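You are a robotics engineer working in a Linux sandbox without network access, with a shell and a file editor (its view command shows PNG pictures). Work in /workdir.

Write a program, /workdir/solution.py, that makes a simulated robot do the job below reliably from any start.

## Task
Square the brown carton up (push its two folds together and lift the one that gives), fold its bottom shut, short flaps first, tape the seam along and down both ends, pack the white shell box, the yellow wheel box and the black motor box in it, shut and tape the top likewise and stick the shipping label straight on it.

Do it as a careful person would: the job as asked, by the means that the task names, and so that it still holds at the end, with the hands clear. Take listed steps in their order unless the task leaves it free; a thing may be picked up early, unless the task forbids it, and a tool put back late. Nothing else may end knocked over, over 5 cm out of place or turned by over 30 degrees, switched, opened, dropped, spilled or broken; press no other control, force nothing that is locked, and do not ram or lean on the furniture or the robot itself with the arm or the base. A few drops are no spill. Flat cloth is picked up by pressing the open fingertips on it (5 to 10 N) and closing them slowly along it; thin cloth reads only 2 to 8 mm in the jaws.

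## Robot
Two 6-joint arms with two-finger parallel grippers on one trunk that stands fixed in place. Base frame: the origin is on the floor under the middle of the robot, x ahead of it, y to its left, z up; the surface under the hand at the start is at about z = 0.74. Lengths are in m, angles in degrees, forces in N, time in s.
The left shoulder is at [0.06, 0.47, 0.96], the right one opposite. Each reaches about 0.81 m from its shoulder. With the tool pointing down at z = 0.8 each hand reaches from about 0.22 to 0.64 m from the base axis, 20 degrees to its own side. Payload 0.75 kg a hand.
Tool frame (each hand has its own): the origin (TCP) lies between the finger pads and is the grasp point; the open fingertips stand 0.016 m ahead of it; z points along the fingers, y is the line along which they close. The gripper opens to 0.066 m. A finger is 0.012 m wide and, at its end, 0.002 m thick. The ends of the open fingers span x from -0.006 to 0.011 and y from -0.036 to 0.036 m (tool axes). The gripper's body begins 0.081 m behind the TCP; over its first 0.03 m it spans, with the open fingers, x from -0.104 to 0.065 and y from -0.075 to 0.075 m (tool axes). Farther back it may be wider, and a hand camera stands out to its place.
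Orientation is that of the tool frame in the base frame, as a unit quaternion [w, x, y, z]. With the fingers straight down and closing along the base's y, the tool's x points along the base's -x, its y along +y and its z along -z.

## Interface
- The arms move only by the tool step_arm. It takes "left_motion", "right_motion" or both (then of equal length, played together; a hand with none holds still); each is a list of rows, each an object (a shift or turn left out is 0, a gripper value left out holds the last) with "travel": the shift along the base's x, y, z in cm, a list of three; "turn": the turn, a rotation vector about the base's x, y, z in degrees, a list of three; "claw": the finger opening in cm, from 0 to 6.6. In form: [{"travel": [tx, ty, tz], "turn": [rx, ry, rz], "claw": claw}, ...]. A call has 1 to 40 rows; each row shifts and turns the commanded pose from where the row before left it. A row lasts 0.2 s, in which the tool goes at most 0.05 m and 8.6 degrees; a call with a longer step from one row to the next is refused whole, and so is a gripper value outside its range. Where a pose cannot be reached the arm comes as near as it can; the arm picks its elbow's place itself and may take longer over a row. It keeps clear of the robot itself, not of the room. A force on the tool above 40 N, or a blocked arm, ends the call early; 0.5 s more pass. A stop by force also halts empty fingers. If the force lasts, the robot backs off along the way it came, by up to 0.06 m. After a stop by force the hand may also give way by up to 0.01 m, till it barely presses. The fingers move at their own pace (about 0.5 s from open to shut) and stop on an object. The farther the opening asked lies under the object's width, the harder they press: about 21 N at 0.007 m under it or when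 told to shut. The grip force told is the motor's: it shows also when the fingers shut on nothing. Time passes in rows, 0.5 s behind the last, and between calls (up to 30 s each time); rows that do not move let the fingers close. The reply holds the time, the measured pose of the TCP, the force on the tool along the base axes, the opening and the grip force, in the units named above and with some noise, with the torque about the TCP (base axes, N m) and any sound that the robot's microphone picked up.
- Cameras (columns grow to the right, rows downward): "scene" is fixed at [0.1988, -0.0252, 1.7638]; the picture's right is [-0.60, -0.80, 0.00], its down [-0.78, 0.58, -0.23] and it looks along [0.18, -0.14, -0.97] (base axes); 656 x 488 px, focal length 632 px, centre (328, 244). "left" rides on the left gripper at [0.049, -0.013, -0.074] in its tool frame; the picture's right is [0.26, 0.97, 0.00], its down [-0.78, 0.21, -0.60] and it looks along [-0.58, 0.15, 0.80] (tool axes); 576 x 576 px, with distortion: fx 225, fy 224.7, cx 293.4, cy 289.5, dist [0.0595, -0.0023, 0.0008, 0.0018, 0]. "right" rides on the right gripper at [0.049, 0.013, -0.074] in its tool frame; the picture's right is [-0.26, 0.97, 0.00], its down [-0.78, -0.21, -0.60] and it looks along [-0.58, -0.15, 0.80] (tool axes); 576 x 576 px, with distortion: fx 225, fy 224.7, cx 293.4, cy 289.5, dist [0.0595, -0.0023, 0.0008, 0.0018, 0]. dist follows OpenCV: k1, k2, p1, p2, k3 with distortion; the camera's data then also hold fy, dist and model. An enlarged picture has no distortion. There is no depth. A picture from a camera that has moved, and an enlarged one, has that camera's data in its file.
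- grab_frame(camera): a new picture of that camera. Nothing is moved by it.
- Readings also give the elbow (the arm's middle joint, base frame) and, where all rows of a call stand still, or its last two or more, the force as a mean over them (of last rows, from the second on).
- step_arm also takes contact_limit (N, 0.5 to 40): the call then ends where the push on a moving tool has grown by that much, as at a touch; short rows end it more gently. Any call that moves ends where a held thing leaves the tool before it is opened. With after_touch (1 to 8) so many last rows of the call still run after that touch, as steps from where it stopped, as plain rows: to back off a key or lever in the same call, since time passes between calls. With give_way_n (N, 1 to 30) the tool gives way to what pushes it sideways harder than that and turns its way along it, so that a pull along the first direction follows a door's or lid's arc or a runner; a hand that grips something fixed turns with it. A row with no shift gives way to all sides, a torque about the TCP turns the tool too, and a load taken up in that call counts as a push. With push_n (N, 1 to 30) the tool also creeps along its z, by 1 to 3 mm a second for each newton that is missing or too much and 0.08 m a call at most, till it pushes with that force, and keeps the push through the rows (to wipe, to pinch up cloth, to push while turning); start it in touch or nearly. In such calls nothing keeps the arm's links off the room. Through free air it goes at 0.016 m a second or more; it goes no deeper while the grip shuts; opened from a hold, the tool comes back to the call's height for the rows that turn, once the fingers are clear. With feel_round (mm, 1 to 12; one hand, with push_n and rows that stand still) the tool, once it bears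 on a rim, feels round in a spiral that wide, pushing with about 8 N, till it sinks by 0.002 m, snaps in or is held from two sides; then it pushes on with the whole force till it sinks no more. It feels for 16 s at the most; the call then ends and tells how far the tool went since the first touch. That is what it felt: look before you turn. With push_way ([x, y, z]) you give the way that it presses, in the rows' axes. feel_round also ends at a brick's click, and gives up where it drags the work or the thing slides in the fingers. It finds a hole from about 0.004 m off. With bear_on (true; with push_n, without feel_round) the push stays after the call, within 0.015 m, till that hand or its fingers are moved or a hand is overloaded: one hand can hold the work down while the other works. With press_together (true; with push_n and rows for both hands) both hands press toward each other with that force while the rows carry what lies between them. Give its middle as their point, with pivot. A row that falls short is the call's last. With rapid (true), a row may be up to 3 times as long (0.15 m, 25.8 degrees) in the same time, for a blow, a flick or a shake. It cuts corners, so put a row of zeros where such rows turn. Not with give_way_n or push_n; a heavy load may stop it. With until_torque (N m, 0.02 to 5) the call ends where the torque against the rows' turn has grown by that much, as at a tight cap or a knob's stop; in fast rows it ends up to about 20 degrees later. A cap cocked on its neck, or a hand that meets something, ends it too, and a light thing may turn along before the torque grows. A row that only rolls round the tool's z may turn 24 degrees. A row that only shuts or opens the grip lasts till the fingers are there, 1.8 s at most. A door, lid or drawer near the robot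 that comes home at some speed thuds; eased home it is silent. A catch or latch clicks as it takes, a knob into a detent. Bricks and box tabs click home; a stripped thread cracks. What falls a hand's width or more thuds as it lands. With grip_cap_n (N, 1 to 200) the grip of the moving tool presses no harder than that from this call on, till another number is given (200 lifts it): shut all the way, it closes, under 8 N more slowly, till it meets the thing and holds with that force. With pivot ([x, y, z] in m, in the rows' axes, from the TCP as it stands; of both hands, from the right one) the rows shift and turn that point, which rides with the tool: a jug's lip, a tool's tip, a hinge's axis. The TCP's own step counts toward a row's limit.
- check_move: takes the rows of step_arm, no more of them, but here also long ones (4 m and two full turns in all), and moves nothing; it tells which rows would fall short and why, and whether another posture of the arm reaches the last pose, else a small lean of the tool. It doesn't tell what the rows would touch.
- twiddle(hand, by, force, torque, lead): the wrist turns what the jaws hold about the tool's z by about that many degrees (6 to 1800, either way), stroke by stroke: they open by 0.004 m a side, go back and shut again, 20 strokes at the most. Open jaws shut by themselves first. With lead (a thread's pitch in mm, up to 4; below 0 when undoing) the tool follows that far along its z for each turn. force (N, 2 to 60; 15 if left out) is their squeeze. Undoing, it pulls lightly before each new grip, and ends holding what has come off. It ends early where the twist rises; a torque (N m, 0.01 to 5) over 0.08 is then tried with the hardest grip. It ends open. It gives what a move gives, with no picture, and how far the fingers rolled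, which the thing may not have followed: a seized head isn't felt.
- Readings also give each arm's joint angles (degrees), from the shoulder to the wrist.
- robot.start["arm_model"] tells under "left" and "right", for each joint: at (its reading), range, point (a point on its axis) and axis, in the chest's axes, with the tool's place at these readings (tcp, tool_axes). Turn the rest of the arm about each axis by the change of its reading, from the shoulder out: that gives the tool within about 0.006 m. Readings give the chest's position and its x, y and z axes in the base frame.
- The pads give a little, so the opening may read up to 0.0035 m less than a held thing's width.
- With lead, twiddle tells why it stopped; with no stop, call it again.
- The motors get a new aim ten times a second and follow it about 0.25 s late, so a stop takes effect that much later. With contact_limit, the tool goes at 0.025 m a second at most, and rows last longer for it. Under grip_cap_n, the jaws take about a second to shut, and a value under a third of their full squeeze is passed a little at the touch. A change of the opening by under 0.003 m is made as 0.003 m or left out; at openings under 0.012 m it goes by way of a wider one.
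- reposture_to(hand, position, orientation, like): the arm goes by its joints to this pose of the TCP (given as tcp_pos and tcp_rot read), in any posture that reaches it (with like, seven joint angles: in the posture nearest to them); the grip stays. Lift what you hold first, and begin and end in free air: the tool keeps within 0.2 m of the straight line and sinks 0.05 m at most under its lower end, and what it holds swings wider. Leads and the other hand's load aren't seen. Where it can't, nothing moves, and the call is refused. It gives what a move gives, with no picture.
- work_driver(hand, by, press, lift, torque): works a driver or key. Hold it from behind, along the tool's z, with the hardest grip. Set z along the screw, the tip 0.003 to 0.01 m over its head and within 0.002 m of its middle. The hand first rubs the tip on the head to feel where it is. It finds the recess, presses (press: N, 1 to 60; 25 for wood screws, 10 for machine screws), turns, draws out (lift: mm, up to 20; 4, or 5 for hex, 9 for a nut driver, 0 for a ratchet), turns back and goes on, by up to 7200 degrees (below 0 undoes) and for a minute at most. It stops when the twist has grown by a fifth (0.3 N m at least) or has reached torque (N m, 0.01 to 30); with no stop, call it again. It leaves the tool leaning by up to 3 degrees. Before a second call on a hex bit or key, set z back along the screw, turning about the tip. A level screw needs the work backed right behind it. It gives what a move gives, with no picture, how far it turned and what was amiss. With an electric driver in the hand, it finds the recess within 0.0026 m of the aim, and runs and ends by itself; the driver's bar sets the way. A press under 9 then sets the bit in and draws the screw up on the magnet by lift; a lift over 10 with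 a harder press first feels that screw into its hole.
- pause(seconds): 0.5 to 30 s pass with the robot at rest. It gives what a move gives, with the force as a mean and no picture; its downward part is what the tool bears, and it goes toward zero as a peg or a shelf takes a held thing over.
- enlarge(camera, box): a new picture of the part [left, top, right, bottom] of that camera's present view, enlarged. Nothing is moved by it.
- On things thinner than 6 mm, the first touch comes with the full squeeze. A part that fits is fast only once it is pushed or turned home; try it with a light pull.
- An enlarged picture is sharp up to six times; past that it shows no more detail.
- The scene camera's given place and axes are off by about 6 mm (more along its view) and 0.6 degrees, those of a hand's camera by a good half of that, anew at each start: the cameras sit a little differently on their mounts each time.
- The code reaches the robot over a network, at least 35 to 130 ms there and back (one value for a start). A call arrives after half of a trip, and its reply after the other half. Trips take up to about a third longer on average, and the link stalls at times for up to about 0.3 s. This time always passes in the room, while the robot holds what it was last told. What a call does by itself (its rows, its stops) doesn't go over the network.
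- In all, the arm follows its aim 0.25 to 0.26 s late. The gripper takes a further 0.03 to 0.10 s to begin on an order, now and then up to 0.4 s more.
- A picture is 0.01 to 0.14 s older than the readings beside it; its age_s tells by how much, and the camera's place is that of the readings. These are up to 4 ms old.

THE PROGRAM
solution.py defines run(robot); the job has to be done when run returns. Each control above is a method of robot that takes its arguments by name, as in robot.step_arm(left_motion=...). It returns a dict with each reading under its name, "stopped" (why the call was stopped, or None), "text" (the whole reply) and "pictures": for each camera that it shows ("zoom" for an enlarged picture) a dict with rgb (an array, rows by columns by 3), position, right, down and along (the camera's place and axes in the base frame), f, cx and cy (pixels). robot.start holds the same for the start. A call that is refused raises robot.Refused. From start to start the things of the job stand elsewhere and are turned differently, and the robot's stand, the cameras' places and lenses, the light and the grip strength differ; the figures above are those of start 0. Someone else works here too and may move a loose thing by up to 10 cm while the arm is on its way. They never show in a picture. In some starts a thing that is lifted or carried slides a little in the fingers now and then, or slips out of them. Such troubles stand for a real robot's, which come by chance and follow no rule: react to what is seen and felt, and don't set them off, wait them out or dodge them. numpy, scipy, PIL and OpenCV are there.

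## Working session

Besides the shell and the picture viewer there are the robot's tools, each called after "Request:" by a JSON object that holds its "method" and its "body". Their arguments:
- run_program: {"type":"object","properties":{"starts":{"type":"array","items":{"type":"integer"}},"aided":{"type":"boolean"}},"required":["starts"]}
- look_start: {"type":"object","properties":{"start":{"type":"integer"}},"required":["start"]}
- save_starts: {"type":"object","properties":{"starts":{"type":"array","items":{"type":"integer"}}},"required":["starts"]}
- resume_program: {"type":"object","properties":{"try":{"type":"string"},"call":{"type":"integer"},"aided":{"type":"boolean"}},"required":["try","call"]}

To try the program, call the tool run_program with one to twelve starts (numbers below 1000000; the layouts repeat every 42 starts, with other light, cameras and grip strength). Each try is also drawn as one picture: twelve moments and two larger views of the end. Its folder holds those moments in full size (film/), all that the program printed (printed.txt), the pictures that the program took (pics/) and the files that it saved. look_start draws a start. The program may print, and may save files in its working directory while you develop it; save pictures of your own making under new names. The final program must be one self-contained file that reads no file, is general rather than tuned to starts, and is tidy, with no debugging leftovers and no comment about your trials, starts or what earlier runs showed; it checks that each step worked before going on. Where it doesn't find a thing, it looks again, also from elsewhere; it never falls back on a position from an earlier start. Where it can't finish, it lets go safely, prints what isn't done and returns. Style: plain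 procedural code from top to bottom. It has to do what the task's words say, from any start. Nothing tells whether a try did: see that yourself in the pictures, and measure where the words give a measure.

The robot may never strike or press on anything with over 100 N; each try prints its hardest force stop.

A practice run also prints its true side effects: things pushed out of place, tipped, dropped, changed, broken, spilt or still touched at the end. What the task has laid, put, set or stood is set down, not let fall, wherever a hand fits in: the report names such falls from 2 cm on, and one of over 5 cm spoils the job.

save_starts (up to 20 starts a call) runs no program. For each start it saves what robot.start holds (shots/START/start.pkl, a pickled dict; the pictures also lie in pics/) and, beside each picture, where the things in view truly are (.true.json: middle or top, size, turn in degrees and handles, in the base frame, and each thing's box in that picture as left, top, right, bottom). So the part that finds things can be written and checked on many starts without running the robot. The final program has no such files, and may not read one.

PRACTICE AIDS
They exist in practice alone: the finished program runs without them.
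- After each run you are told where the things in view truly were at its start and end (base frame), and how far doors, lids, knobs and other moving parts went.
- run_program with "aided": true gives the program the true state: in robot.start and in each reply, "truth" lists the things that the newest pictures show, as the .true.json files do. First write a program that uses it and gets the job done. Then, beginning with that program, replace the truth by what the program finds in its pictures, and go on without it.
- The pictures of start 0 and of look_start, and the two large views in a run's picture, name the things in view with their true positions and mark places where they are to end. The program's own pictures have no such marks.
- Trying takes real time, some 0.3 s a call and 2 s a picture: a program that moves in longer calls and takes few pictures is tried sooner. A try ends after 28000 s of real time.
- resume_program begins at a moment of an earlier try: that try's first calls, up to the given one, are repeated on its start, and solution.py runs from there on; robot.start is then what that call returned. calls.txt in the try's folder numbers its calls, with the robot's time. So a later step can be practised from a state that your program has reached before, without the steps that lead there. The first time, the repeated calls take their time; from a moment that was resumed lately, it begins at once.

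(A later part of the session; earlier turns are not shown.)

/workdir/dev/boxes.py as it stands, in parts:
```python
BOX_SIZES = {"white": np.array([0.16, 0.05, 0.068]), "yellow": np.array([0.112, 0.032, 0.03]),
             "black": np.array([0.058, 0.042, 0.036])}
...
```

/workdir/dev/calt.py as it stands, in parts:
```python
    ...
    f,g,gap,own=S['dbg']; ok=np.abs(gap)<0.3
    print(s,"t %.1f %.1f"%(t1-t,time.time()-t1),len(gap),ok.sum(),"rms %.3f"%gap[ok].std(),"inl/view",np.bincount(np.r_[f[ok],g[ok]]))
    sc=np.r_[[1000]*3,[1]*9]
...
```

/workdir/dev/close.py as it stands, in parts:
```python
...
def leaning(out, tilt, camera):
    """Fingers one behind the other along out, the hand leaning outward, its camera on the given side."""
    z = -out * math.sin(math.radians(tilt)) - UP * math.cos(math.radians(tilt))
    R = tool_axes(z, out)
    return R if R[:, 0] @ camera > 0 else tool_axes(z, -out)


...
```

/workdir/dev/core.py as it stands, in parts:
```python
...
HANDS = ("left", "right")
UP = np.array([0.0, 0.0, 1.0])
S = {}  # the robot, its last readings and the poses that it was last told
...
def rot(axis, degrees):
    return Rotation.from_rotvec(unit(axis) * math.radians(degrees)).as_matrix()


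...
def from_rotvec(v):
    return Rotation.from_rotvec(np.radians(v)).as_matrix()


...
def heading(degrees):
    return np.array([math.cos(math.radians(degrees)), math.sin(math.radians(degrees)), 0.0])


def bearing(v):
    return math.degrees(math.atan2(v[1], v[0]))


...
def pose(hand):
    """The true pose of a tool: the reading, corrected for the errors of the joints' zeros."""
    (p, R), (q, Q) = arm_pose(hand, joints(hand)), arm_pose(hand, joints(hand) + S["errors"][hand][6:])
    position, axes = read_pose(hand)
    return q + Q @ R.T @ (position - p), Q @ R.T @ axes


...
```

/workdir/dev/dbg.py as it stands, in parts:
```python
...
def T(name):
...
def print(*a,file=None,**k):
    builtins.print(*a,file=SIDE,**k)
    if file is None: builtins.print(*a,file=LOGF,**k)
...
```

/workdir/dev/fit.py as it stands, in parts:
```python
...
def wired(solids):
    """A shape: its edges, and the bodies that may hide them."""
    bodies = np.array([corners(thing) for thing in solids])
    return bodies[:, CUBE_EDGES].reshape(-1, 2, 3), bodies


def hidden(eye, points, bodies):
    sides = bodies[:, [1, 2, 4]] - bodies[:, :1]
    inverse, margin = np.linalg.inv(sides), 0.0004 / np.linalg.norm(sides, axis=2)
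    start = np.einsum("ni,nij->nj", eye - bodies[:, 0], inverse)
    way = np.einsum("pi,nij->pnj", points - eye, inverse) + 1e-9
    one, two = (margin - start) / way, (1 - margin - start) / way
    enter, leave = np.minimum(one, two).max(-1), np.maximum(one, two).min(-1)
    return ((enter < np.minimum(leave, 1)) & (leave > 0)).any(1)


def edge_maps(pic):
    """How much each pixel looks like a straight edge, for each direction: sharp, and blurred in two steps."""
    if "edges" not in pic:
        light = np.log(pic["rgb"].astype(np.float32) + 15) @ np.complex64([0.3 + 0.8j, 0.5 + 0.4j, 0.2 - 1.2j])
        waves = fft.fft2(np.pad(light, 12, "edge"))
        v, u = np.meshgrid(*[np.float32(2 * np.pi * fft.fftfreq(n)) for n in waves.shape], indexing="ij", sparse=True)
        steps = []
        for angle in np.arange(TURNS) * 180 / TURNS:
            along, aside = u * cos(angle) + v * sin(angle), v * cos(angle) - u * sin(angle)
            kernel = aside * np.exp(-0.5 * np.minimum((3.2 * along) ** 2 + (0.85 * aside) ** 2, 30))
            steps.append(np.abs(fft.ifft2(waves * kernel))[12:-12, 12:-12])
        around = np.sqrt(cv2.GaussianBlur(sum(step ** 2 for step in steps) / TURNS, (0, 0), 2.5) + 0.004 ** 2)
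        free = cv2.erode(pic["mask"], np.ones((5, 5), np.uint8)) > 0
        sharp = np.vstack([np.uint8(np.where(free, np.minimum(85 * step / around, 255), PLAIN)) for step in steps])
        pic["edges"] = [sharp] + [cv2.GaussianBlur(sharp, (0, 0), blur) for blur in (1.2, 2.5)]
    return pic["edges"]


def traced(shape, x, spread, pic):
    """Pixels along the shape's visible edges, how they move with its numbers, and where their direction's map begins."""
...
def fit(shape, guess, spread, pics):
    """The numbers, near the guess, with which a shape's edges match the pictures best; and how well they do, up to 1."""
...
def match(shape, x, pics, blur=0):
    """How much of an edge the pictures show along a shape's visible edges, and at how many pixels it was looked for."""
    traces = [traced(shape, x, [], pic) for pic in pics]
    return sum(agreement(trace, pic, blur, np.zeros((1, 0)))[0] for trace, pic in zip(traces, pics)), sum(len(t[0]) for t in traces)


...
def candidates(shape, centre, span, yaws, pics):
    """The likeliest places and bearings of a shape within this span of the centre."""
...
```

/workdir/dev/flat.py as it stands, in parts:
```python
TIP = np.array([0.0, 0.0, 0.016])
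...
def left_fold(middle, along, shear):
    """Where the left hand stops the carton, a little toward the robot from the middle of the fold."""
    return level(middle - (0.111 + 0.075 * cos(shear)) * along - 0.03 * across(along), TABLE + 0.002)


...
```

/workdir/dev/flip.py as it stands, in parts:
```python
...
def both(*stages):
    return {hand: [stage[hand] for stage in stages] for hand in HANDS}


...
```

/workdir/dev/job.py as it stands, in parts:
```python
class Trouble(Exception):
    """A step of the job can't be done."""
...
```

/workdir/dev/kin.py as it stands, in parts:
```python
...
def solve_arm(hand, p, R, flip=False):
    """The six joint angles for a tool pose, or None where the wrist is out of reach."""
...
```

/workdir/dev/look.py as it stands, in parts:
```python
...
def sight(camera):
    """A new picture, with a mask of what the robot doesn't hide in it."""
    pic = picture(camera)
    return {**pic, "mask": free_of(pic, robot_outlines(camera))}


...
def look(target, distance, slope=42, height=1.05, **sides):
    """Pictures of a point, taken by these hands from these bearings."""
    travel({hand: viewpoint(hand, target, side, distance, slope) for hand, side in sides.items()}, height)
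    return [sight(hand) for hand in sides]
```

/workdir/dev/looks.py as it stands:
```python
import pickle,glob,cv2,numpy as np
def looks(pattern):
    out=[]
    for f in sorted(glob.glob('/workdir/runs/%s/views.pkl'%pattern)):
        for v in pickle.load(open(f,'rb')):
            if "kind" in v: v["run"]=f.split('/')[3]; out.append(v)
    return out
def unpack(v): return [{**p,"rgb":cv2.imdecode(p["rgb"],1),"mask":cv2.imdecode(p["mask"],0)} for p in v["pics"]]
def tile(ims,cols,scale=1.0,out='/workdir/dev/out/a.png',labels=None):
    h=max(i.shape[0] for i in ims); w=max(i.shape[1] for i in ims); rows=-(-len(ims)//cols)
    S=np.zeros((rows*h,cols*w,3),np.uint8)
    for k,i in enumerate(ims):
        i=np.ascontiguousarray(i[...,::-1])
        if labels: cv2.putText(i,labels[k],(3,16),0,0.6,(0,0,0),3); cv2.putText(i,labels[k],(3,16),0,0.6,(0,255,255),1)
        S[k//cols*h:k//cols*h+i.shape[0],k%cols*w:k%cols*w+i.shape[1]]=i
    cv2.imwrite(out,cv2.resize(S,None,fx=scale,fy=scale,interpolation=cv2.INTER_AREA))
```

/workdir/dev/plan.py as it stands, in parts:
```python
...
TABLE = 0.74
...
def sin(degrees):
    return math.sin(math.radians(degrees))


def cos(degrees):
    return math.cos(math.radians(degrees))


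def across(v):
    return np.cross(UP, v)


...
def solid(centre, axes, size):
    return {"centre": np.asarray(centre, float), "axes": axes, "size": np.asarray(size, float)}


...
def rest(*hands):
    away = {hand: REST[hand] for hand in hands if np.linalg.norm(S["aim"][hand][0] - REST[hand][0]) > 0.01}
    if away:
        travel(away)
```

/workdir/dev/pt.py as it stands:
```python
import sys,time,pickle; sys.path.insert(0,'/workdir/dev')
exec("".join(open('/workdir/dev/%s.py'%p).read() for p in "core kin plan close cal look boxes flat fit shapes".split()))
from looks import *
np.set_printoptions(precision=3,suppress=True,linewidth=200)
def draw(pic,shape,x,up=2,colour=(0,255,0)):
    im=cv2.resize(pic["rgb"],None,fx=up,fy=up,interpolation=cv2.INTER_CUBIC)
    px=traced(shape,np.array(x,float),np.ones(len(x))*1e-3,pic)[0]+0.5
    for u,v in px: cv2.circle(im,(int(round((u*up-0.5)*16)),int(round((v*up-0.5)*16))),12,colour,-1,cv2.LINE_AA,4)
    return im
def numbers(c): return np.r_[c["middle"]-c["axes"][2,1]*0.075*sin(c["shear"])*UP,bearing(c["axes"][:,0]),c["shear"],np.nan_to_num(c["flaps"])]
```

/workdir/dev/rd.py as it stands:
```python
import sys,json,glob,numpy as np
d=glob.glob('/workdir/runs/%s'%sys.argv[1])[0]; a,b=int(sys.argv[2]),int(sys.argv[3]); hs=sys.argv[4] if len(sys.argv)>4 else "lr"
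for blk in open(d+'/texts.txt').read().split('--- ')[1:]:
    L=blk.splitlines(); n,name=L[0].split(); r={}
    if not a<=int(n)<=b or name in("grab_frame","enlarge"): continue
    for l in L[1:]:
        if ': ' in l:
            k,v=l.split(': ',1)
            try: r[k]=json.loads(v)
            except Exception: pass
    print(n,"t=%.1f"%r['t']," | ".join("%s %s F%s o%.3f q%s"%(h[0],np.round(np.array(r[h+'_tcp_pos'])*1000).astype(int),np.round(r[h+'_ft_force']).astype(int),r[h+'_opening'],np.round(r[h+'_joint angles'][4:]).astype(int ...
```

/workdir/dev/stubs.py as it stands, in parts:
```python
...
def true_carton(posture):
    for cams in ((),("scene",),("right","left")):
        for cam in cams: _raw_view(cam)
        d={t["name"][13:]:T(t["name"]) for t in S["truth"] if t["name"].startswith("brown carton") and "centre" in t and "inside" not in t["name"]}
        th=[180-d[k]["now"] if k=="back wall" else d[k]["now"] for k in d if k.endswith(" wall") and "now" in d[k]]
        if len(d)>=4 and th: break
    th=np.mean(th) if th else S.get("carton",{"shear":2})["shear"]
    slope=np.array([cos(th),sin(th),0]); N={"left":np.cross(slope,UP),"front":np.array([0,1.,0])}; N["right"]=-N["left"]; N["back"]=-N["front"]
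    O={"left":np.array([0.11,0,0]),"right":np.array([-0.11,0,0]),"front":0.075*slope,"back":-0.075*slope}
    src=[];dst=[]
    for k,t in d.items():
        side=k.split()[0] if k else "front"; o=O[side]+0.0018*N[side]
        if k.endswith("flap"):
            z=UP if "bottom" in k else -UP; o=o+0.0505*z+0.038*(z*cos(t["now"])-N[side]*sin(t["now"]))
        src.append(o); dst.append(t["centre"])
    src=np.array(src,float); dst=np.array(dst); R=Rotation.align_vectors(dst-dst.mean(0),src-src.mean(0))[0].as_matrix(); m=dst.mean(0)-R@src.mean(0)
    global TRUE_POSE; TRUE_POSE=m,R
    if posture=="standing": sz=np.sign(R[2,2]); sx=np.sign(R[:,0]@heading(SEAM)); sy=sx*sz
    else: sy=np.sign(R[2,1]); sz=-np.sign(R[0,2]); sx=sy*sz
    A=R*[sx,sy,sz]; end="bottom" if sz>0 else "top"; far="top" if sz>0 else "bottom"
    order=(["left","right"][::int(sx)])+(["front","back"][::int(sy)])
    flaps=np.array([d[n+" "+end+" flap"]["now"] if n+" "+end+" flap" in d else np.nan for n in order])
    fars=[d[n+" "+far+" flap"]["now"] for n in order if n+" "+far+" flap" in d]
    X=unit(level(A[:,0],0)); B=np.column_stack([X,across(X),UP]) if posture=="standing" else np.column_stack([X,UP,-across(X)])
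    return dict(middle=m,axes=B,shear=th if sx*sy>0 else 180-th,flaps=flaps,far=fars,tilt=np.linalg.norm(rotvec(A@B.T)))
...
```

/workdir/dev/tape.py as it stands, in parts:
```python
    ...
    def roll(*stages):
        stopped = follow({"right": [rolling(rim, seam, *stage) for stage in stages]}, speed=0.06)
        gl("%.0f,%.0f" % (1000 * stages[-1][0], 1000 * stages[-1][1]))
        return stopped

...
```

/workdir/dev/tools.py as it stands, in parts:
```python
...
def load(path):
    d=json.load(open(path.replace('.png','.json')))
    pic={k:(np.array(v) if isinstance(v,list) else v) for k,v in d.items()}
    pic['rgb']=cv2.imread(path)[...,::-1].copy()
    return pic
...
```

View /workdir/dev/out/a.png

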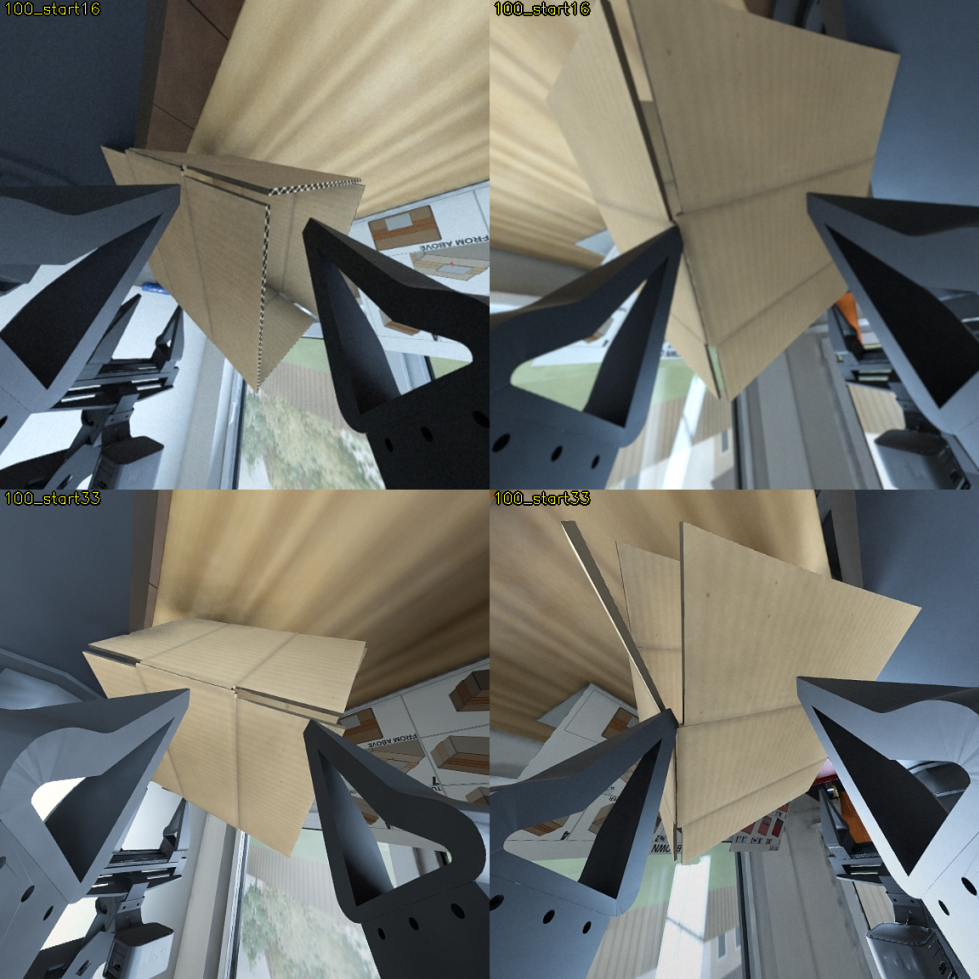

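```bash
cd /workdir; for s in 32 29; do grep -v "^   box" runs/100_start$s/log.txt | cut -c1-170 | tail -14; done; python3 - <<'E'
import re
t=open('/workdir/runs/100_start32/log.txt').read()
print(re.findall(r"MARK placed call (\d+)",t))
E
```

```text
  !! call 80 left hand out of reach, approached as far as the arm can: row 21 (row 21: joint 6 at its end (1 is at the shoulder); short by 0.037 m and 1.0 degrees)
  !! call 81 left hand out of reach, approached as far as the arm can: row 2 (row 2: joint 6 at its end (1 is at the shoulder); short by 0.032 m and 2.0 degrees)
  !! call 86 left hand out of reach, approached as far as the arm can: row 12 (row 12: joint 6 at its end (1 is at the shoulder); short by 0.004 m and 1.0 degrees)
   lying 0.397 -0.067 0.746 brg -93.6 th 2.0 tilt 0.1 [nan  0.  0.  0.]
  !! call 92 left hand out of reach, approached as far as the arm can: row 20 (row 20: joint 6 at its end (1 is at the shoulder); short by 0.014 m and 1.0 degrees)
  !! call 93 left hand out of reach, approached as far as the arm can: row 2 (row 2: joint 6 at its end (1 is at the shoulder); short by 0.03 m and 2.0 degrees)
  !! call 98 left hand out of reach, approached as far as the arm can: row 13 (row 13: joint 6 at its end (1 is at the shoulder); short by 0.004 m and 1.0 degrees)
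   lying 0.397 -0.067 0.746 brg -93.6 th 2.0 tilt 0.1 [nan  0.  0.  0.]
  !! call 104 left hand out of reach, approached as far as the arm can: row 20 (row 20: joint 6 at its end (1 is at the shoulder); short by 0.014 m and 1.0 degrees)
  !! call 105 left hand out of reach, approached as far as the arm can: row 2 (row 2: joint 6 at its end (1 is at the shoulder); short by 0.03 m and 2.0 degrees)
  !! call 109 left hand out of reach, approached as far as the arm can: row 13 (row 13: joint 6 at its end (1 is at the shoulder); short by 0.003 m and 1.0 degrees)
   lying 0.397 -0.067 0.746 brg -93.6 th 2.0 tilt 0.1 [nan  0.  0.  0.]
TROUBLE in square the carton doesn't stay square
## END call 115
## MARK bearings call 43 t=63.4
## MARK clear call 81 t=127.5
   goal [ 0.375 -0.165  0.74 ] -91 1.0
   lying 0.476 -0.232 0.746 brg -87.4 th 2.0 tilt 0.1 [nan  0.  0.  0.]
   lying 0.382 -0.166 0.746 brg -91.7 th 2.0 tilt 0.1 [nan  0.  0.  0.]
## MARK placed call 100 t=160.2
  !! call 105 stopped in row 1 (left hand): the force on the tool passed its limit at 40 N (the readings are from after the stop); the commanded pose is now the measured 
   lying 0.380 -0.140 0.746 brg -93.0 th 2.0 tilt 0.1 [nan  0.  0.  0.]
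   lying 0.379 -0.116 0.746 brg -95.1 th 2.0 tilt 0.1 [nan  0.  0.  0.]
  !! call 142 left hand out of reach, approached as far as the arm can: row 21 (row 21: joint 6 at its end (1 is at the shoulder); short by 0.035 m and 1.0 degrees)
  !! call 143 left hand out of reach, approached as far as the arm can: row 2 (row 2: joint 6 at its end (1 is at the shoulder); short by 0.03 m and 2.0 degrees)
   lying 0.380 -0.116 0.746 brg -94.9 th 2.0 tilt 0.1 [nan  0.  0.  0.]
TROUBLE in square the carton doesn't stay square
## END call 160
['79']
```

```bash
cd /workdir; grep -v "^   box" runs/100_start32/log.txt | cut -c1-170 | head -10; python3 dev/rd.py 100_start32 79 88; python3 dev/rd.py 100_start29 100 112; cat > /tmp/q3.py <<'E'
exec(open('/workdir/dev/pt.py').read())
for y in (-0.24,-0.2,-0.16,-0.12,-0.08):
  for x,yaw in ((0.33,-90),(0.375,-85),(0.375,-92),(0.39,-96)):
    al=heading(yaw); fold=left_fold(np.array([x,y,TABLE]),al,0); out="%.3f %.2f %d"%(x,y,yaw)
    for side in (1,-1):
        for tilt in (38,45):
            R=leaning(-al,tilt,side*across(al)); q=solve_arm("left",fold-R@TIP,R); out+=" "+str(np.round(q[3:]).astype(int))
    print(out)
E
python3 /tmp/q3.py
```

```text
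cached cal 0.3094_0.1730_1.0942
survey ['white', 'yellow', 'black', 'feeder', 'label', 'handle', 'roll']
## MARK bearings call 12 t=10.4
## MARK clear call 58 t=85.0
   goal [ 0.375 -0.06   0.74 ] -91 1.0
   lying 0.448 -0.110 0.746 brg -67.2 th 2.0 tilt 0.1 [nan  0.  0.  0.]
   lying 0.397 -0.068 0.746 brg -93.6 th 2.0 tilt 0.1 [nan  0.  0.  0.]
## MARK placed call 79 t=119.6
  !! call 80 left hand out of reach, approached as far as the arm can: row 21 (row 21: joint 6 at its end (1 is at the shoulder); short by 0.037 m and 1.0 degrees)
  !! call 81 left hand out of reach, approached as far as the arm can: row 2 (row 2: joint 6 at its end (1 is at the shoulder); short by 0.032 m and 2.0 degrees)
80 t=124.7 l [378 146 921] F[2 0 4] o0.000 q[  42   49 -174] | r [ 355 -268  890] F[0 0 2] o0.020 q[ 52  46 -17]
81 t=125.6 l [378 142 921] F[ 2 -1  0] o0.000 q[  42   48 -174] | r [ 354 -268  873] F[1 0 3] o0.020 q[ 55  44 -22]
82 t=126.4 l [374 135 926] F[-1  1 -3] o0.000 q[  41   49 -174] | r [ 354 -266  879] F[ 0 -1 -4] o0.020 q[ 54  45 -19]
83 t=127.2 l [374 134 927] F[ 0  0 -4] o0.000 q[  41   49 -174] | r [ 355 -263  881] F[ 0 -1 -3] o0.020 q[ 53  45 -19]
84 t=127.9 l [374 134 927] F[ 0  0 -3] o0.000 q[  41   49 -174] | r [ 355 -261  881] F[3 0 0] o0.020 q[ 54  44 -19]
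85 t=128.7 l [375 134 928] F[ 0  0 -3] o0.000 q[  41   49 -174] | r [ 354 -263  879] F[ 5  2 -2] o0.020 q[ 54  44 -19]
86 t=131.7 l [372 128 930] F[ 1 -2  1] o0.000 q[  43   49 -174] | r [ 356 -204  975] F[-1  0 -4] o0.020 q[42 53  8]
87 t=136.4 l [ 357   47 1002] F[-4  5 -1] o0.066 q[  3  65 -17] | r [ 359 -173 1016] F[2 1 4] o0.066 q[ 12  61 -35]
88 t=137.2 l [ 357   45 1000] F[0 0 2] o0.066 q[  3  65 -17] | r [ 357 -176 1002] F[1 1 3] o0.066 q[ 12  59 -36]
101 t=165.9 l [352  46 775] F[-4  4  2] o0.000 q[ 62  29 -16] | r [ 350 -372  781] F[-1 -1  2] o0.020 q[ 63  43 -59]
102 t=166.7 l [347  46 768] F[ 1 -1  2] o0.000 q[ 65  28 -18] | r [ 347 -368  779] F[2 0 2] o0.020 q[ 64  43 -59]
103 t=167.5 l [347  48 767] F[ 3 -4 -1] o0.000 q[ 64  28 -18] | r [ 347 -368  779] F[ 2 -1  2] o0.020 q[ 64  43 -60]
104 t=168.7 l [344  52 749] F[-6 11 18] o0.000 q[ 68  28 -22] | r [ 344 -369  759] F[-11  -6  21] o0.019 q[ 67  41 -64]
105 t=169.7 l [346  44 752] F[ 4 -7  1] o0.009 q[ 68  28 -21] | r [ 348 -368  764] F[2 0 2] o0.020 q[ 66  41 -62]
106 t=174.0 l [345  35 755] F[ 0 -3  4] o0.000 q[ 84  31 -37] | r [ 347 -232  901] F[-5 -2  0] o0.020 q[ 53  44 -15]
107 t=174.8 l [345  35 755] F[ 1 -2  5] o0.000 q[ 84  31 -37] | r [ 347 -230  895] F[ 1 -1  2] o0.020 q[ 53  44 -15]
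108 t=175.6 l [345  35 755] F[ 1 -2  4] o0.000 q[ 84  31 -37] | r [ 347 -229  890] F[ 1 -1  3] o0.020 q[ 54  43 -16]
109 t=176.4 l [345  36 755] F[ 1 -2  4] o0.000 q[ 84  31 -37] | r [ 347 -227  885] F[2 0 2] o0.020 q[ 55  42 -17]
110 t=177.4 l [345  36 755] F[ 0 -3  4] o0.000 q[ 84  31 -38] | r [ 343 -202  879] F[-5 -3  1] o0.020 q[47 40 -5]
111 t=179.4 l [357 195 883] F[ 6 -4 -3] o0.000 q[ 49  44 -15] | r [ 344 -201  878] F[-5 -4  0] o0.020 q[47 40 -5]
112 t=181.6 l [356 196 883] F[ 5 -2 -3] o0.000 q[ 49  44 -15] | r [ 349 -102  846] F[-5 -6  0] o0.020 q[18 43 35]
0.330 -0.24 -90 [  64   21 -178] [ 93  23 152] [64 21  2] [ 93  23 -28]
0.375 -0.24 -85 [  59   20 -170] [ 92  20 157] [59 20 10] [ 92  20 -23]
0.375 -0.24 -92 [  55   28 -174] [ 77  28 163] [55 28  6] [ 77  28 -17]
0.390 -0.24 -96 [  51   35 -174] [ 68  35 168] [51 35  6] [ 68  35 -12]
0.330 -0.20 -90 [ 76  21 166] [102  25 140] [ 76  21 -14] [102  25 -40]
0.375 -0.20 -85 [ 72  19 173] [102  23 143] [72 19 -7] [102  23 -37]
0.375 -0.20 -92 [ 64  28 174] [ 84  30 152] [64 28 -6] [ 84  30 -28]
0.390 -0.20 -96 [ 57  34 176] [ 73  35 158] [57 34 -4] [ 73  35 -22]
0.330 -0.16 -90 [ 86  22 153] [107  28 130] [ 86  22 -27] [107  28 -50]
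0.375 -0.16 -85 [ 84  20 158] [108  26 133] [ 84  20 -22] [108  26 -47]
0.375 -0.16 -92 [ 71  28 163] [ 89  31 143] [ 71  28 -17] [ 89  31 -37]
0.390 -0.16 -96 [ 62  34 166] [ 77  36 150] [ 62  34 -14] [ 77  36 -30]
0.330 -0.12 -90 [ 93  24 141] [110  31 123] [ 93  24 -39] [110  31 -57]
0.375 -0.12 -85 [ 92  22 146] [111  29 126] [ 92  22 -34] [111  29 -54]
0.375 -0.12 -92 [ 76  29 153] [ 92  34 136] [ 76  29 -27] [ 92  34 -44]
0.390 -0.12 -96 [ 66  34 158] [ 80  38 143] [ 66  34 -22] [ 80  38 -37]
0.330 -0.08 -90 [ 98  27 132] [110  34 117] [ 98  27 -48] [110  34 -63]
0.375 -0.08 -85 [ 97  25 137] [111  32 120] [ 97  25 -43] [111  32 -60]
0.375 -0.08 -92 [ 80  30 145] [ 93  36 129] [ 80  30 -35] [ 93  36 -51]
0.390 -0.08 -96 [ 69  35 150] [ 81  40 137] [ 69  35 -30] [ 81  40 -43]
```

```bash
cd /workdir; python3 dev/rd.py 100_start29 118 134; python3 - <<'E'
import pickle,numpy as np
np.set_printoptions(precision=4,suppress=True,linewidth=200)
L=pickle.load(open('/workdir/runs/100_start29/aims.pkl','rb'))
exec(open('/workdir/dev/pt.py').read())
for n,t,pp,k in L:
    if n in (103,104,105,122,123,124,125): 
        s=pickle.loads(k); print(n,[ (s['aim'][h][0]+s['aim'][h][1]@TIP) for h in HANDS], s['trim'])
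print(s['errors'])
E
```

```text
120 t=212.0 l [358  75 780] F[-3  2  4] o0.000 q[ 64  31 -22] | r [ 339 -345  779] F[-1 -1  3] o0.020 q[ 70  40 -60]
121 t=212.8 l [348  73 770] F[ 2 -1  2] o0.000 q[ 67  30 -25] | r [ 342 -342  779] F[-6 -1  2] o0.020 q[ 70  40 -59]
122 t=213.6 l [350  75 767] F[-4  4  3] o0.000 q[ 67  30 -25] | r [ 342 -342  779] F[-4  0  2] o0.020 q[ 70  40 -59]
123 t=214.8 l [350  78 749] F[-10  15  20] o0.000 q[ 71  30 -30] | r [ 339 -343  759] F[-11  -6  19] o0.019 q[ 73  38 -64]
124 t=215.6 l [350  68 753] F[-2  2 -1] o0.000 q[ 67  30 -24] | r [ 340 -341  764] F[ 5  0 -6] o0.020 q[ 73  39 -64]
125 t=216.4 l [351  67 754] F[-2  2 -1] o0.000 q[ 66  30 -24] | r [ 340 -340  766] F[ 0  0 -3] o0.020 q[ 73  39 -63]
126 t=217.2 l [351  66 754] F[-2  2 -2] o0.000 q[ 66  30 -24] | r [ 341 -340  766] F[-4  0  2] o0.020 q[ 73  39 -63]
127 t=217.9 l [351  66 755] F[-1  1 -2] o0.000 q[ 66  30 -24] | r [ 341 -340  766] F[-6  2  3] o0.020 q[ 73  39 -63]
128 t=222.2 l [348  62 755] F[1 0 5] o0.000 q[ 83  34 -41] | r [ 346 -205  901] F[-5 -4  2] o0.020 q[ 54  41 -10]
129 t=223.0 l [348  62 754] F[ 0 -2  4] o0.000 q[ 83  34 -41] | r [ 346 -203  896] F[2 0 3] o0.020 q[ 54  40 -11]
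130 t=223.8 l [348  62 754] F[ 1 -2  5] o0.000 q[ 83  34 -41] | r [ 346 -202  890] F[3 0 2] o0.020 q[ 55  40 -12]
131 t=224.6 l [348  62 754] F[ 2 -3  5] o0.000 q[ 83  34 -41] | r [ 346 -201  886] F[3 0 4] o0.020 q[ 56  39 -13]
132 t=225.6 l [348  62 754] F[ 1 -3  5] o0.000 q[ 84  34 -41] | r [ 343 -175  879] F[-6 -4  0] o0.020 q[46 37  1]
133 t=227.6 l [364 222 882] F[ 6 -3 -2] o0.000 q[ 48  48 -19] | r [ 344 -174  878] F[-3 -3  1] o0.020 q[45 37  2]
134 t=229.8 l [364 223 883] F[ 5 -3 -3] o0.000 q[ 47  48 -19] | r [352 -75 845] F[-5 -6  0] o0.020 q[16 44 41]
103 [array([0.358, 0.036, 0.762]), array([ 0.346, -0.358,  0.768])] {'left': array([-0.002,  0.001, -0.004]), 'right': array([-0.002,  0.002, -0.001])}
104 [array([0.353, 0.042, 0.731]), array([ 0.343, -0.359,  0.745])] {'left': array([0., 0., 0.]), 'right': array([0., 0., 0.])}
105 [array([0.356, 0.033, 0.745]), array([ 0.346, -0.356,  0.752])] {'left': array([0., 0., 0.]), 'right': array([0., 0., 0.])}
122 [array([0.361, 0.063, 0.762]), array([ 0.34 , -0.331,  0.768])] {'left': array([-0.004, -0.001, -0.011]), 'right': array([0.002, 0.002, 0.001])}
123 [array([0.356, 0.068, 0.732]), array([ 0.337, -0.332,  0.745])] {'left': array([0., 0., 0.]), 'right': array([0., 0., 0.])}
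124 [array([0.357, 0.056, 0.736]), array([ 0.34 , -0.328,  0.754])] {'left': array([0., 0., 0.]), 'right': array([0.001, 0.001, 0.001])}
125 [array([0.357, 0.056, 0.736]), array([ 0.34 , -0.328,  0.754])] {'left': array([0., 0., 0.]), 'right': array([0.002, 0.001, 0.001])}
{'left': array([ 0.002,  0.   , -0.003, -0.027,  0.246, -0.025, -1.064, -0.055, -0.228,  3.889,  0.115,  1.942]), 'right': array([-0.005, -0.001,  0.004,  0.11 , -0.267,  0.006,  0.031,  0.186, -0.365, -1.072,  1.145,  2.262]), 'scene': array([-0.004,  0.001,  0.008, -0.055,  0.007, -0.299])}
```

```bash
cd /workdir; ls -t /tmp/t*.py | head; cat /tmp/t9.py; cat /tmp/t1.py; python3 - <<'E'
exec(open('/workdir/dev/pt.py').read())
from collections import Counter
print(Counter((v['run'],v['kind']) for v in looks('*') if v['kind'] in('held','label','gun')))
E
```

```text
/tmp/t10.py
/tmp/t9.py
/tmp/t8.py
/tmp/t7.py
/tmp/t6.py
/tmp/t5.py
/tmp/t4.py
/tmp/t3.py
/tmp/t1.py
/tmp/t2.py
exec(open('/workdir/dev/pt.py').read())
ims=[]
def fshape(x):
    A=rot(UP,x[3]); c=x[:3]
    return wired([solid(c,A,(0.09,0.06,0.0002)),solid(c+A@[(x[4]+x[5])/2,0,(x[7]-0.075)/2],A,(x[5]-x[4],x[6],0.075+x[7]))])
for run in ('098_start28','100_start29','100_start33'):
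    v=[v for v in looks(run) if v['kind']=='survey'][0]; t=v['true']['label']; x=np.r_[t['centre']+[0.008,0,0],bearing(t['axes'][:,0]),-0.015,0.097,0.118,-0.001]
    pics=sorted(unpack(v)[:18],key=lambda p:-len(traced(fshape,x,np.ones(8)*1e-3,p,())[0]))[:5]
    for k in range(3): x,q=fit(fshape,x,np.array([.006,.006,.001,2,.004,.004,.003,.002])/(k+1),pics)
    print(np.round((x[:3]-t['centre'])*1e3,1),x[3]-bearing(t['axes'][:,0]),x[4:]*1e3,q)
    for p in pics[:3]:
        u,w=(project(p,x[:3]+[0.03,0,-0.02])*4).astype(int); im=np.pad(draw(p,fshape,x,up=4),((400,400),(400,400),(0,0))); ims.append(im[w+150:w+650,u+100:u+700])
tile(ims,3)
exec(open('/workdir/dev/pt.py').read())
L=looks(sys.argv[1]); C=[v for v in L if v['kind']=='carton' and v['true']['tilt']<2]
shape=lambda x: wired(carton_boards(carton_from(x,v['posture'])))
rng=np.random.default_rng(1); res=[]
for v in C[::int(sys.argv[2])]:
    pics=unpack(v); t=numbers(v['true']); t0=time.time(); flat=t[4]<5
    more=[1e-3]*5 if flat else [5,10,10,10,10]
    x,q=fit(shape,t,[.008,.008,.003,2]+more,pics); out=[]
    for d in (0.015,0.015,0.03,0.03,0.05,0.08):
        g=x+np.r_[d*heading(rng.uniform(0,360)),rng.choice([-1,1])*min(d,0.04)*300,rng.normal(size=5)*more]
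        y,r=fit(shape,g,[.018,.018,.003,6]+more,pics); y,r=fit(shape,y,[.005,.005,.002,2]+more,pics)
        out.append("%2.0f/%.2f"%(1e3*np.linalg.norm((y-x)[:3]),r))
    print(v['run'][9:],v['call'],"flat" if flat else v['posture'][:3],np.round((x-t)[:4]*[1e3,1e3,1e3,1],1),"%.2f"%q,*out)
Counter({('100_start5', 'held'): 15, ('098_start28', 'held'): 14, ('098_start28', 'gun'): 2, ('100_start5', 'gun'): 2})
```

```bash
cd /workdir; cp -r dev dev_old2 2>/dev/null; rm -rf dev_old2/out
cat > dev/shapes.py <<'E'


BOARD = 0.0035
OPEN, SHUT = np.zeros(4), np.full(4, 90.0)  # how far the short flaps and the long flaps are folded in
LABEL = np.array([0.09, 0.06, 0.0002])


def carton_from(x, lying, far):
    """A carton's state from its place, its bearing, the angle between its walls and the angles of the flaps at one end."""
    return {"middle": np.array(x[:3]) + lying * 0.075 * sin(x[4]) * UP, "axes": rot(UP, x[3]) @ rot([1, 0, 0], 90 * lying),
            "shear": x[4], "flaps": np.array(x[5:9]), "lying": lying, "far": far}


def carton_numbers(carton):
    """The numbers of a carton that rests on the table."""
    height = BOARD if carton["lying"] else 0.0515 + 0.075 * cos(carton["far"][0])
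    return np.r_[carton["middle"][:2], TABLE + height, bearing(carton["axes"][:, 0]), carton["shear"], carton["flaps"]]


def carton_boards(carton):
    ways = np.array([[1.0, 0, 0], heading(carton["shear"])])
    parts = []
    for k, (side, way, width, half, gap) in enumerate(2 * [(0.11 * ways[0], ways[1], 0.15, 0.047, 0.008)]
                                                      + 2 * [(0.075 * ways[1], -ways[0], 0.22, 0.0512, 0.0055)]):
        out = (-1) ** k * np.array([way[1], -way[0], 0])
        middle = (-1) ** k * side + BOARD / 2 * out
        parts.append((middle, [way, out, UP], (width, BOARD, 2 * half)))
        for end, angle in ((UP, carton["flaps"][k]), (-UP, carton["far"][k])):
            onward, face = cos(angle) * end - sin(angle) * out, cos(angle) * out + sin(angle) * end
            parts.append((middle + half * end + 0.038 * onward, [way, face, onward], (width - gap, BOARD, 0.076)))
    return [solid(carton["middle"] + carton["axes"] @ centre, carton["axes"] @ np.transpose(axes), size) for centre, axes, size in parts]


def carton_shape(carton):
    """The carton's shape from its numbers; those left out stay as they are."""
    numbers = carton_numbers(carton)
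    return lambda x: wired(carton_boards(carton_from(np.r_[x, numbers[len(x):]], carton["lying"], carton["far"])))


def gun_shape(handle, axes):
    """The gun's handle, and the rings on its roll."""
    edges, bodies = wired([solid(handle + 0.005 * axes[:, 0], axes, (0.1275, 0.0216, 0.026))])
    circle = np.array([heading(angle) for angle in range(0, 361, 10)])
    rings = [handle + ([0.1295, 0.0265, height] + radius * arc) @ axes.T for radius, height, arc in (
        (0.0546, 0.024, circle), (0.038, 0.024, circle), (0.0367, 0.024, circle), (0.014, 0.0285, circle[::2]),
        (0.0546, -0.024, circle[17:21]))]
    return np.vstack([edges] + [np.stack([ring[:-1], ring[1:]], 1) for ring in rings]), bodies


def solids_of(name, x):
    """The room that a thing takes up, by parts."""
    origin, axes = np.array(x[:3]), rot(UP, x[3])
    parts = {"label": {"label": ((0, 0, 0), LABEL), "feeder": ((0.0425, 0, -0.0385), (0.108, 0.118, 0.073))},
             "gun": {"gun": ((0, 0, 0), (0.14, 0.024, 0.03)), "roll": ((0.1295, 0.0265, 0), (0.1, 0.1, 0.058))}}
    return {part: solid(origin + axes @ offset, axes, size)
            for part, (offset, size) in parts.get(name, {name: ((0, 0, 0), BOX_SIZES.get(name))}).items()}


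def shape_of(name, behind=()):
    """A thing's shape from its place and bearing, where these solids may hide it."""
    def shape(x):
        edges, bodies = gun_shape(np.array(x[:3]), rot(UP, x[3])) if name == "gun" else wired(solids_of(name, x).values())
        return edges, np.array([*bodies, *map(corners, behind)])

    return shape


def numbers_of(thing):
    return np.r_[thing["centre"], bearing(thing["axes"][:, 0])]
E
cat > dev/find.py <<'E'


NEAR, WIDE = [0.004, 0.004, 0.002, 2], [0.009, 0.009, 0.002, 5]  # how far a guess may be off in place and bearing
HEIGHTS = {"label": 0.075, "gun": 0.029, "white": 0.034, "yellow": 0.015, "black": 0.018}  # of their middles, on the table
BEARINGS = {"label": range(-45, 46, 4), "gun": range(-30, 46, 4), "white": range(-90, 90, 4), "yellow": range(-90, 90, 5),
            "black": range(-90, 90, 6)}
LEFT_PART, RIGHT_PART = (np.array([0.43, 0.13, TABLE]), (0.27, 0.3)), (np.array([0.38, -0.4, TABLE]), (0.2, 0.36))
SURE = 0.3  # the least match at which a thing counts as seen


def clearest(shape, x, pics):
    return sorted(pics, key=lambda pic: -len(traced(shape, x, [], pic)[0]))[:5]


def locate(shape, centre, span, yaws, pics):
    """Where within that span of the centre a shape matches the pictures best, and how well."""
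    guesses = candidates(shape, centre, span, yaws, pics)
    return max((fit(shape, x, NEAR, clearest(shape, x, pics)) for x in guesses), key=lambda found: found[1])


def refit(shape, guess, pics, spread=WIDE):
    return fit(shape, fit(shape, guess, spread, pics)[0], np.array(spread) * 0.4, pics)


def accept(name, x, quality):
    if quality > SURE:
        S["things"].update(solids_of(name, x))
    return quality > SURE


def find(name, pics, behind=()):
    """Measures where a thing lies, in the neighbourhood of its last known place; tells whether it is there."""
    shape, guess = shape_of(name, behind), numbers_of(S["things"][name])
    x, quality = refit(shape, guess, pics)
    if quality < SURE + 0.08:
        yaws = guess[3] + np.array(BEARINGS[name])
        x, quality = max((x, quality), locate(shape, guess[:3], (0.12, 0.12), yaws, pics), key=lambda found: found[1])
    return accept(name, x, quality)


def look_over(target, turn):
    """Pictures of a part of the table, from above and from three sides."""
    hand, side = ("left", 130) if target[1] > -0.1 else ("right", -130)
    rest(*HANDS)
    return [sight("scene")] + [look(target, 0.38, 28, 1.08, **{hand: side + turn + step})[0] for step in (-60, 0, 60)]


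def search(name, pics=None):
    """Looks for a thing all over its part of the table, and again from elsewhere till it is found."""
    centre, span = RIGHT_PART if name == "gun" else LEFT_PART
    for offset, turn in ((0, 0), (0.14, 30), (-0.14, -30), (0, 60)):
        pics = pics or look_over(centre + offset * heading(90), turn)
        if accept(name, *locate(shape_of(name), centre + HEIGHTS[name] * UP, span, BEARINGS[name], pics)):
            return
        pics = None
    raise Trouble(f"the {name} can't be found")


def fit_carton(guess, pics):
    """The carton's state, near a guess of it, that matches the pictures best; and how well it does."""
    shape, x = carton_shape(guess), carton_numbers(guess)
    spread = np.array([0.018, 0.018, 0.003, 6, 5, 10, 10, 10, 10])
    if guess["shear"] < 10:
        spread[4:] = 1
    x, _ = fit(shape, x, spread, pics)
    for k in range(0 if guess["lying"] else 4):
        x = max((np.r_[x[:5 + k], angle, x[6 + k:]] for angle in [x[5 + k], *range(-70, 100, 5)]),
                key=lambda numbers: match(shape, numbers, pics, 2)[0])
    x, quality = fit(shape, x, 0.3 * spread, pics)
    return carton_from(x, guess["lying"], guess["far"]), quality


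def find_carton(guesses, pics, span=(0.12, 0.12)):
    """Measures how the carton stands, which one of the guesses tells roughly; tells whether it was found."""
    found = [fit_carton(guess, clearest(carton_shape(guess), carton_numbers(guess), pics)) for guess in guesses]
    for guess in guesses:
        if max(quality for _, quality in found) < SURE + 0.06:
            numbers = carton_numbers(guess)
            x, _ = locate(carton_shape(guess), numbers[:3], span, numbers[3] + np.arange(-42, 43, 3), pics)
            guess = carton_from(np.r_[x, numbers[4:]], guess["lying"], guess["far"])
            found.append(fit_carton(guess, clearest(carton_shape(guess), x, pics)))
    carton, quality = max(found, key=lambda both: both[1])
    if quality > SURE:
        S["carton"] = carton
    return quality > SURE


def see_gun():
    """Measures how the gun sits in the right hand; tells whether it was seen there."""
    (p, R), (handle, axes) = pose("right"), S["gun"]

    def seated(x):
        turned = from_rotvec(x[3:]) @ axes
        return handle + x[:3] + 0.05 * (axes - turned)[:, 0], turned

    def shape(x):
        return gun_shape(p + R @ seated(x)[0], R @ seated(x)[1])

    x, quality = refit(shape, np.zeros(6), [sight("right")], [0.004, 0.0015, 0.004, 2, 3, 3])
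    if quality > SURE:
        S["gun"] = seated(x)
    return quality > SURE
E
cat > /tmp/u1.py <<'E'
exec(open('/workdir/dev/pt.py').read().replace("fit shapes","fit shapes find"))
L=[v for v in looks('*') if v['kind']=='carton' and v['true']['tilt']<2]
for v in L[int(sys.argv[1])::int(sys.argv[2])]:
    t=v['true']; lying=v['posture']=='lying'; far=SHUT if np.mean(t['far'])>45 else OPEN; pics=unpack(v)
    t={**t,"lying":lying,"far":far,"flaps":np.nan_to_num(t['flaps'])}
    g={**t,"middle":t['middle']+[0.02,-0.015,0],"axes":rot(UP,5)@t['axes'],"flaps":t['flaps'] if lying else np.array([45,45,20,20.])}
    t0=time.time(); c,q=fit_carton(g,pics); t1=time.time()
    print(v['run'][9:],v['call'],v['posture'][:3],np.round((c['middle']-t['middle'])*1e3),"%.1f %.1f"%(bearing(c['axes'][:,0])-bearing(t['axes'][:,0]),c['shear']-t['shear']),np.round(t['flaps']),np.round(c['flaps']-t['flaps']),"%.2f %.1fs"%(q,t1-t0))
E
(python3 /tmp/u1.py 0 2 > /tmp/o1 & python3 /tmp/u1.py 1 2 > /tmp/o2; wait; cat /tmp/o1 /tmp/o2 | sort -k1,1n -k2,2n | grep sta)
```

```text
0 148 sta [10.  3.  1.] 0.5 0.2 [-0.  0.  1. -3.] [ 0. -1. -2.  0.] 0.35 4.2s
0 158 sta [10.  4. -0.] 0.4 0.3 [59. 57.  1. -3.] [ -2. -74.  -2.   1.] 0.35 6.2s
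0 178 sta [11.  6.  1.] 0.5 0.2 [80. 95. 22. 10.] [ 2.  1.  3. -2.] 0.39 6.1s
0 194 sta [ 8.  5. -1.] 0.6 0.2 [78. 81. 16. 11.] [-0. -1. -1.  1.] 0.35 4.4s
5 110 sta [ 7. -4.  3.] -0.3 -0.1 [-0.  0.  1. -8.] [-1. -3.  1. -1.] 0.34 6.8s
5 121 sta [ 7. -3. -0.] -0.4 0.4 [58. 55.  1. -8.] [-2.  0.  1. -1.] 0.35 3.1s
5 139 sta [ 7. -4.  2.] -0.2 0.7 [82. 96. 22. 16.] [  4. -86.   2.  -2.] 0.35 7.5s
5 154 sta [ 7. -6. -2.] -0.2 0.2 [82. 83. 22. 16.] [ 0.  0. -0.  1.] 0.35 3.5s
5 170 sta [ 8. -4.  2.] -0.1 0.1 [90. 90. 90. 16.] [-5. -7.  2. -2.] 0.39 7.6s
5 259 sta [ 7. -5.  0.] -0.4 1.1 [88. 86. 51. 12.] [ 1.  0. -2.  1.] 0.44 3.0s
19 157 sta [2. 4. 1.] 0.2 0.4 [-0.  0.  1. -6.] [-0. -1. -2. -1.] 0.36 3.7s
19 168 sta [ 1.  3. -2.] 0.2 0.3 [57. 55.  1. -6.] [ 0.  1. -1.  0.] 0.39 3.6s
28 130 sta [6. 4. 2.] 0.7 -0.2 [-0.  0.  0. -7.] [-1. -2. -2.  2.] 0.39 5.5s
28 142 sta [ 6.  3. -1.] 0.5 0.1 [56. 55. -0. -7.] [-62.   1.  -2.   1.] 0.34 6.8s
28 162 sta [ 7.  5. -0.] 0.4 0.5 [86. 90. 55. 21.] [-85.   0.   2.  -0.] 0.34 3.6s
28 181 sta [ 6.  4. -1.] 0.1 0.6 [90. 90. 30. 90.] [-1. -8. -4. -1.] 0.34 3.8s
28 197 sta [ 9.  4. -1.] 0.6 1.0 [90. 90. 89. 90.] [-91. -75.   2.   2.] 0.36 6.6s
28 281 sta [7. 4. 2.] 0.6 2.1 [90. 90. 90. 90.] [ -92. -103.  -59.  -52.] 0.30 4.1s
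```

```bash
cd /workdir; cat > /tmp/u2.py <<'E'
exec(open('/workdir/dev/pt.py').read().replace("fit shapes","fit shapes find"))
import cProfile,pstats
v=[v for v in looks('098*') if v['kind']=='carton' and v['call']==162][0]
t=v['true']; pics=unpack(v); t={**t,"lying":False,"far":OPEN}
pr=cProfile.Profile(); pr.enable(); c,q=fit_carton(t,pics); pr.disable(); pstats.Stats(pr).sort_stats('tottime').print_stats(9)
E
python3 /tmp/u2.py | tail -16 | cut -c1-150; nproc; env | grep -i thread
```

```text
   Ordered by: internal time
   List reduced from 197 to 9 due to restriction <9>

   ncalls  tottime  percall  cumtime  percall filename:lineno(function)
     2774    0.773    0.000    0.773    0.000 {method 'reduce' of 'numpy.ufunc' objects}
      584    0.582    0.001    0.582    0.001 {built-in method numpy._core._multiarray_umath.c_einsum}
      292    0.232    0.001    1.593    0.005 <string>:987(hidden)
      388    0.193    0.000    0.428    0.001 <string>:997(edge_maps)
       26    0.158    0.006    0.158    0.006 {built-in method scipy.fft._pocketfft.pypocketfft.c2c}
      292    0.134    0.000    2.416    0.008 <string>:1015(traced)
      984    0.131    0.000    0.160    0.000 <string>:195(project)
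      984    0.121    0.000    0.121    0.000 <string>:1023(points)
      388    0.119    0.000    0.119    0.000 {remap}


2
```

```bash
cd /workdir; python3 - <<'E'
s=open('dev/fit.py').read()
a=s.index("def hidden"); b=s.index("def edge_maps")
s=s[:a]+'''def hidden(eye, points, bodies):
    sides = bodies[:, [1, 2, 4]] - bodies[:, :1]
    inverse, margin = np.linalg.inv(sides), 0.0004 / np.linalg.norm(sides, axis=2)
    start = np.einsum("ni,nij->nj", eye - bodies[:, 0], inverse)
    way = np.float32(inverse.transpose(2, 0, 1)) @ np.float32(points - eye).T + 1e-9
    one, two = [np.float32(face - start).T[..., None] / way for face in (margin, 1 - margin)]
    enter, leave = np.minimum(one, two).max(0), np.maximum(one, two).min(0)
    return ((enter < np.minimum(leave, 1)) & (leave > 0)).any(0)


'''+s[b:]
open('dev/fit.py','w').write(s)
E
cat > /tmp/u3.py <<'E'
exec(open('/workdir/dev/pt.py').read().replace("fit shapes","fit shapes find"))
L=[v for v in looks('*') if v['kind']=='carton' and v['true']['tilt']<2 and v['posture']=='standing']
def fit_carton2(guess,pics,blur,cost,step,rounds):
    shape, x = carton_shape(guess), carton_numbers(guess)
    spread = np.array([0.018, 0.018, 0.003, 6, 5, 10, 10, 10, 10])
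    x, _ = fit(shape, x, spread, pics)
    for r in range(rounds):
        for k in (2,3,0,1):
            x = max((np.r_[x[:5 + k], angle, x[6 + k:]] for angle in [x[5 + k], *range(-60, 100, step)]), key=lambda n: np.dot(match(shape, n, pics, blur),[1,-cost]))
        x, quality = fit(shape, x, 0.3 * spread, pics)
    return carton_from(x, guess["lying"], guess["far"]), quality
for v in L[int(sys.argv[1])::2]:
    t=v['true']; pics=unpack(v); t={**t,"lying":False,"far":OPEN,"flaps":np.nan_to_num(t['flaps'])}
    g={**t,"middle":t['middle']+[0.02,-0.015,0],"axes":rot(UP,5)@t['axes'],"flaps":np.array([45,45,20,20.])}; out=""
    for o in ((2,0.1,5,1),(1,0.15,3,1),(1,0.25,3,1)):
        t0=time.time(); c,q=fit_carton2(g,pics,*o); out+=" | %s %.2f %.1fs"%(np.round(c['flaps']-t['flaps']).astype(int),q,time.time()-t0)
    print(v['run'][9:],v['call'],np.round(t['flaps']).astype(int),out)
E
export OMP_NUM_THREADS=1 OPENBLAS_NUM_THREADS=1; (python3 /tmp/u3.py 0 > /tmp/o1 & python3 /tmp/u3.py 1 > /tmp/o2; wait; cat /tmp/o1 /tmp/o2 | sort -k1,1n -k2,2n)
```

```text
0 148 [ 0  0  1 -3]  | [ 0 -2  4  3] 0.35 1.5s | [ 0 -2  5  6] 0.35 1.7s | [ 0 -2  5  6] 0.35 1.6s
0 158 [59 57  1 -3]  | [ 0  1 -2  1] 0.39 1.9s | [-2  1 -2  1] 0.39 1.9s | [-2  1 -2  1] 0.39 1.6s
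0 178 [80 95 22 10]  | [ 2  1  3 -2] 0.39 1.2s | [ 2  2  3 -2] 0.39 1.6s | [ 2  1  3 -2] 0.39 1.8s
0 194 [78 81 16 11]  | [ 0 -2 -1  1] 0.36 1.5s | [-1 -2 -1  1] 0.36 2.3s | [ 0 -1 -1  1] 0.36 1.7s
5 110 [ 0  0  1 -8]  | [-1 -3  1  2] 0.34 2.1s | [-1 -3  1 -1] 0.35 2.1s | [-1 -3  1  9] 0.35 1.8s
5 121 [58 55  1 -8]  | [-2  0  1 -1] 0.34 1.8s | [ 1  1  1 -1] 0.35 1.7s | [-2  1  1 -1] 0.35 1.5s
5 139 [82 96 22 16]  | [  4 -86   2  -2] 0.35 1.6s | [ 0  0  2 -2] 0.36 1.9s | [ 0  1  2 -2] 0.36 1.7s
5 154 [82 83 22 16]  | [0 0 0 1] 0.35 1.6s | [0 0 0 1] 0.36 1.6s | [0 0 0 1] 0.36 2.1s
5 170 [90 90 90 16]  | [ 5  5  3 -2] 0.42 1.4s | [ 8  2  2 -2] 0.42 1.6s | [ 6  2  2 -2] 0.42 2.1s
5 259 [88 86 51 12]  | [ 2  0 -2  1] 0.44 1.3s | [-53  14  41   2] 0.25 1.5s | [ 1  1 -2  1] 0.44 1.3s
19 157 [ 0  0  1 -6]  | [ 0  1 -1  1] 0.36 1.7s | [20 86  5  9] 0.25 1.8s | [ 0 -1 -2  7] 0.36 2.1s
19 168 [57 55  1 -6]  | [ 0  0 -1  1] 0.41 1.8s | [ 0  0 -1  1] 0.41 2.3s | [ 0  0 -1  1] 0.41 2.2s
28 130 [ 0  0  0 -7]  | [-1 -2  5  6] 0.39 1.5s | [-1 -2  5  7] 0.39 1.8s | [-1 -2  5  7] 0.39 1.5s
28 142 [56 55  0 -7]  | [ 0  1 -2  0] 0.38 1.5s | [ 0  1 -2  1] 0.39 1.7s | [ 0  1 -2  1] 0.39 1.9s
28 162 [86 90 55 21]  | [3 2 2 0] 0.38 1.3s | [3 2 2 0] 0.38 1.4s | [12  3 45  0] 0.41 1.5s
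28 181 [90 90 30 90]  | [-1 -1 -4 -1] 0.35 1.4s | [-1 -1 -4 -1] 0.35 1.8s | [-1 -1 -3 -1] 0.35 1.7s
28 197 [90 90 89 90]  | [  5   0   2 -85] 0.40 1.6s | [ 10   4   3 -85] 0.39 1.7s | [ 10   4   3 -85] 0.39 1.6s
28 281 [90 90 90 90]  | [ -7  -6 -59 -52] 0.32 1.6s | [ -7  -7 -59 -49] 0.32 2.1s | [ -8  -7 -59 -49] 0.32 1.7s
```

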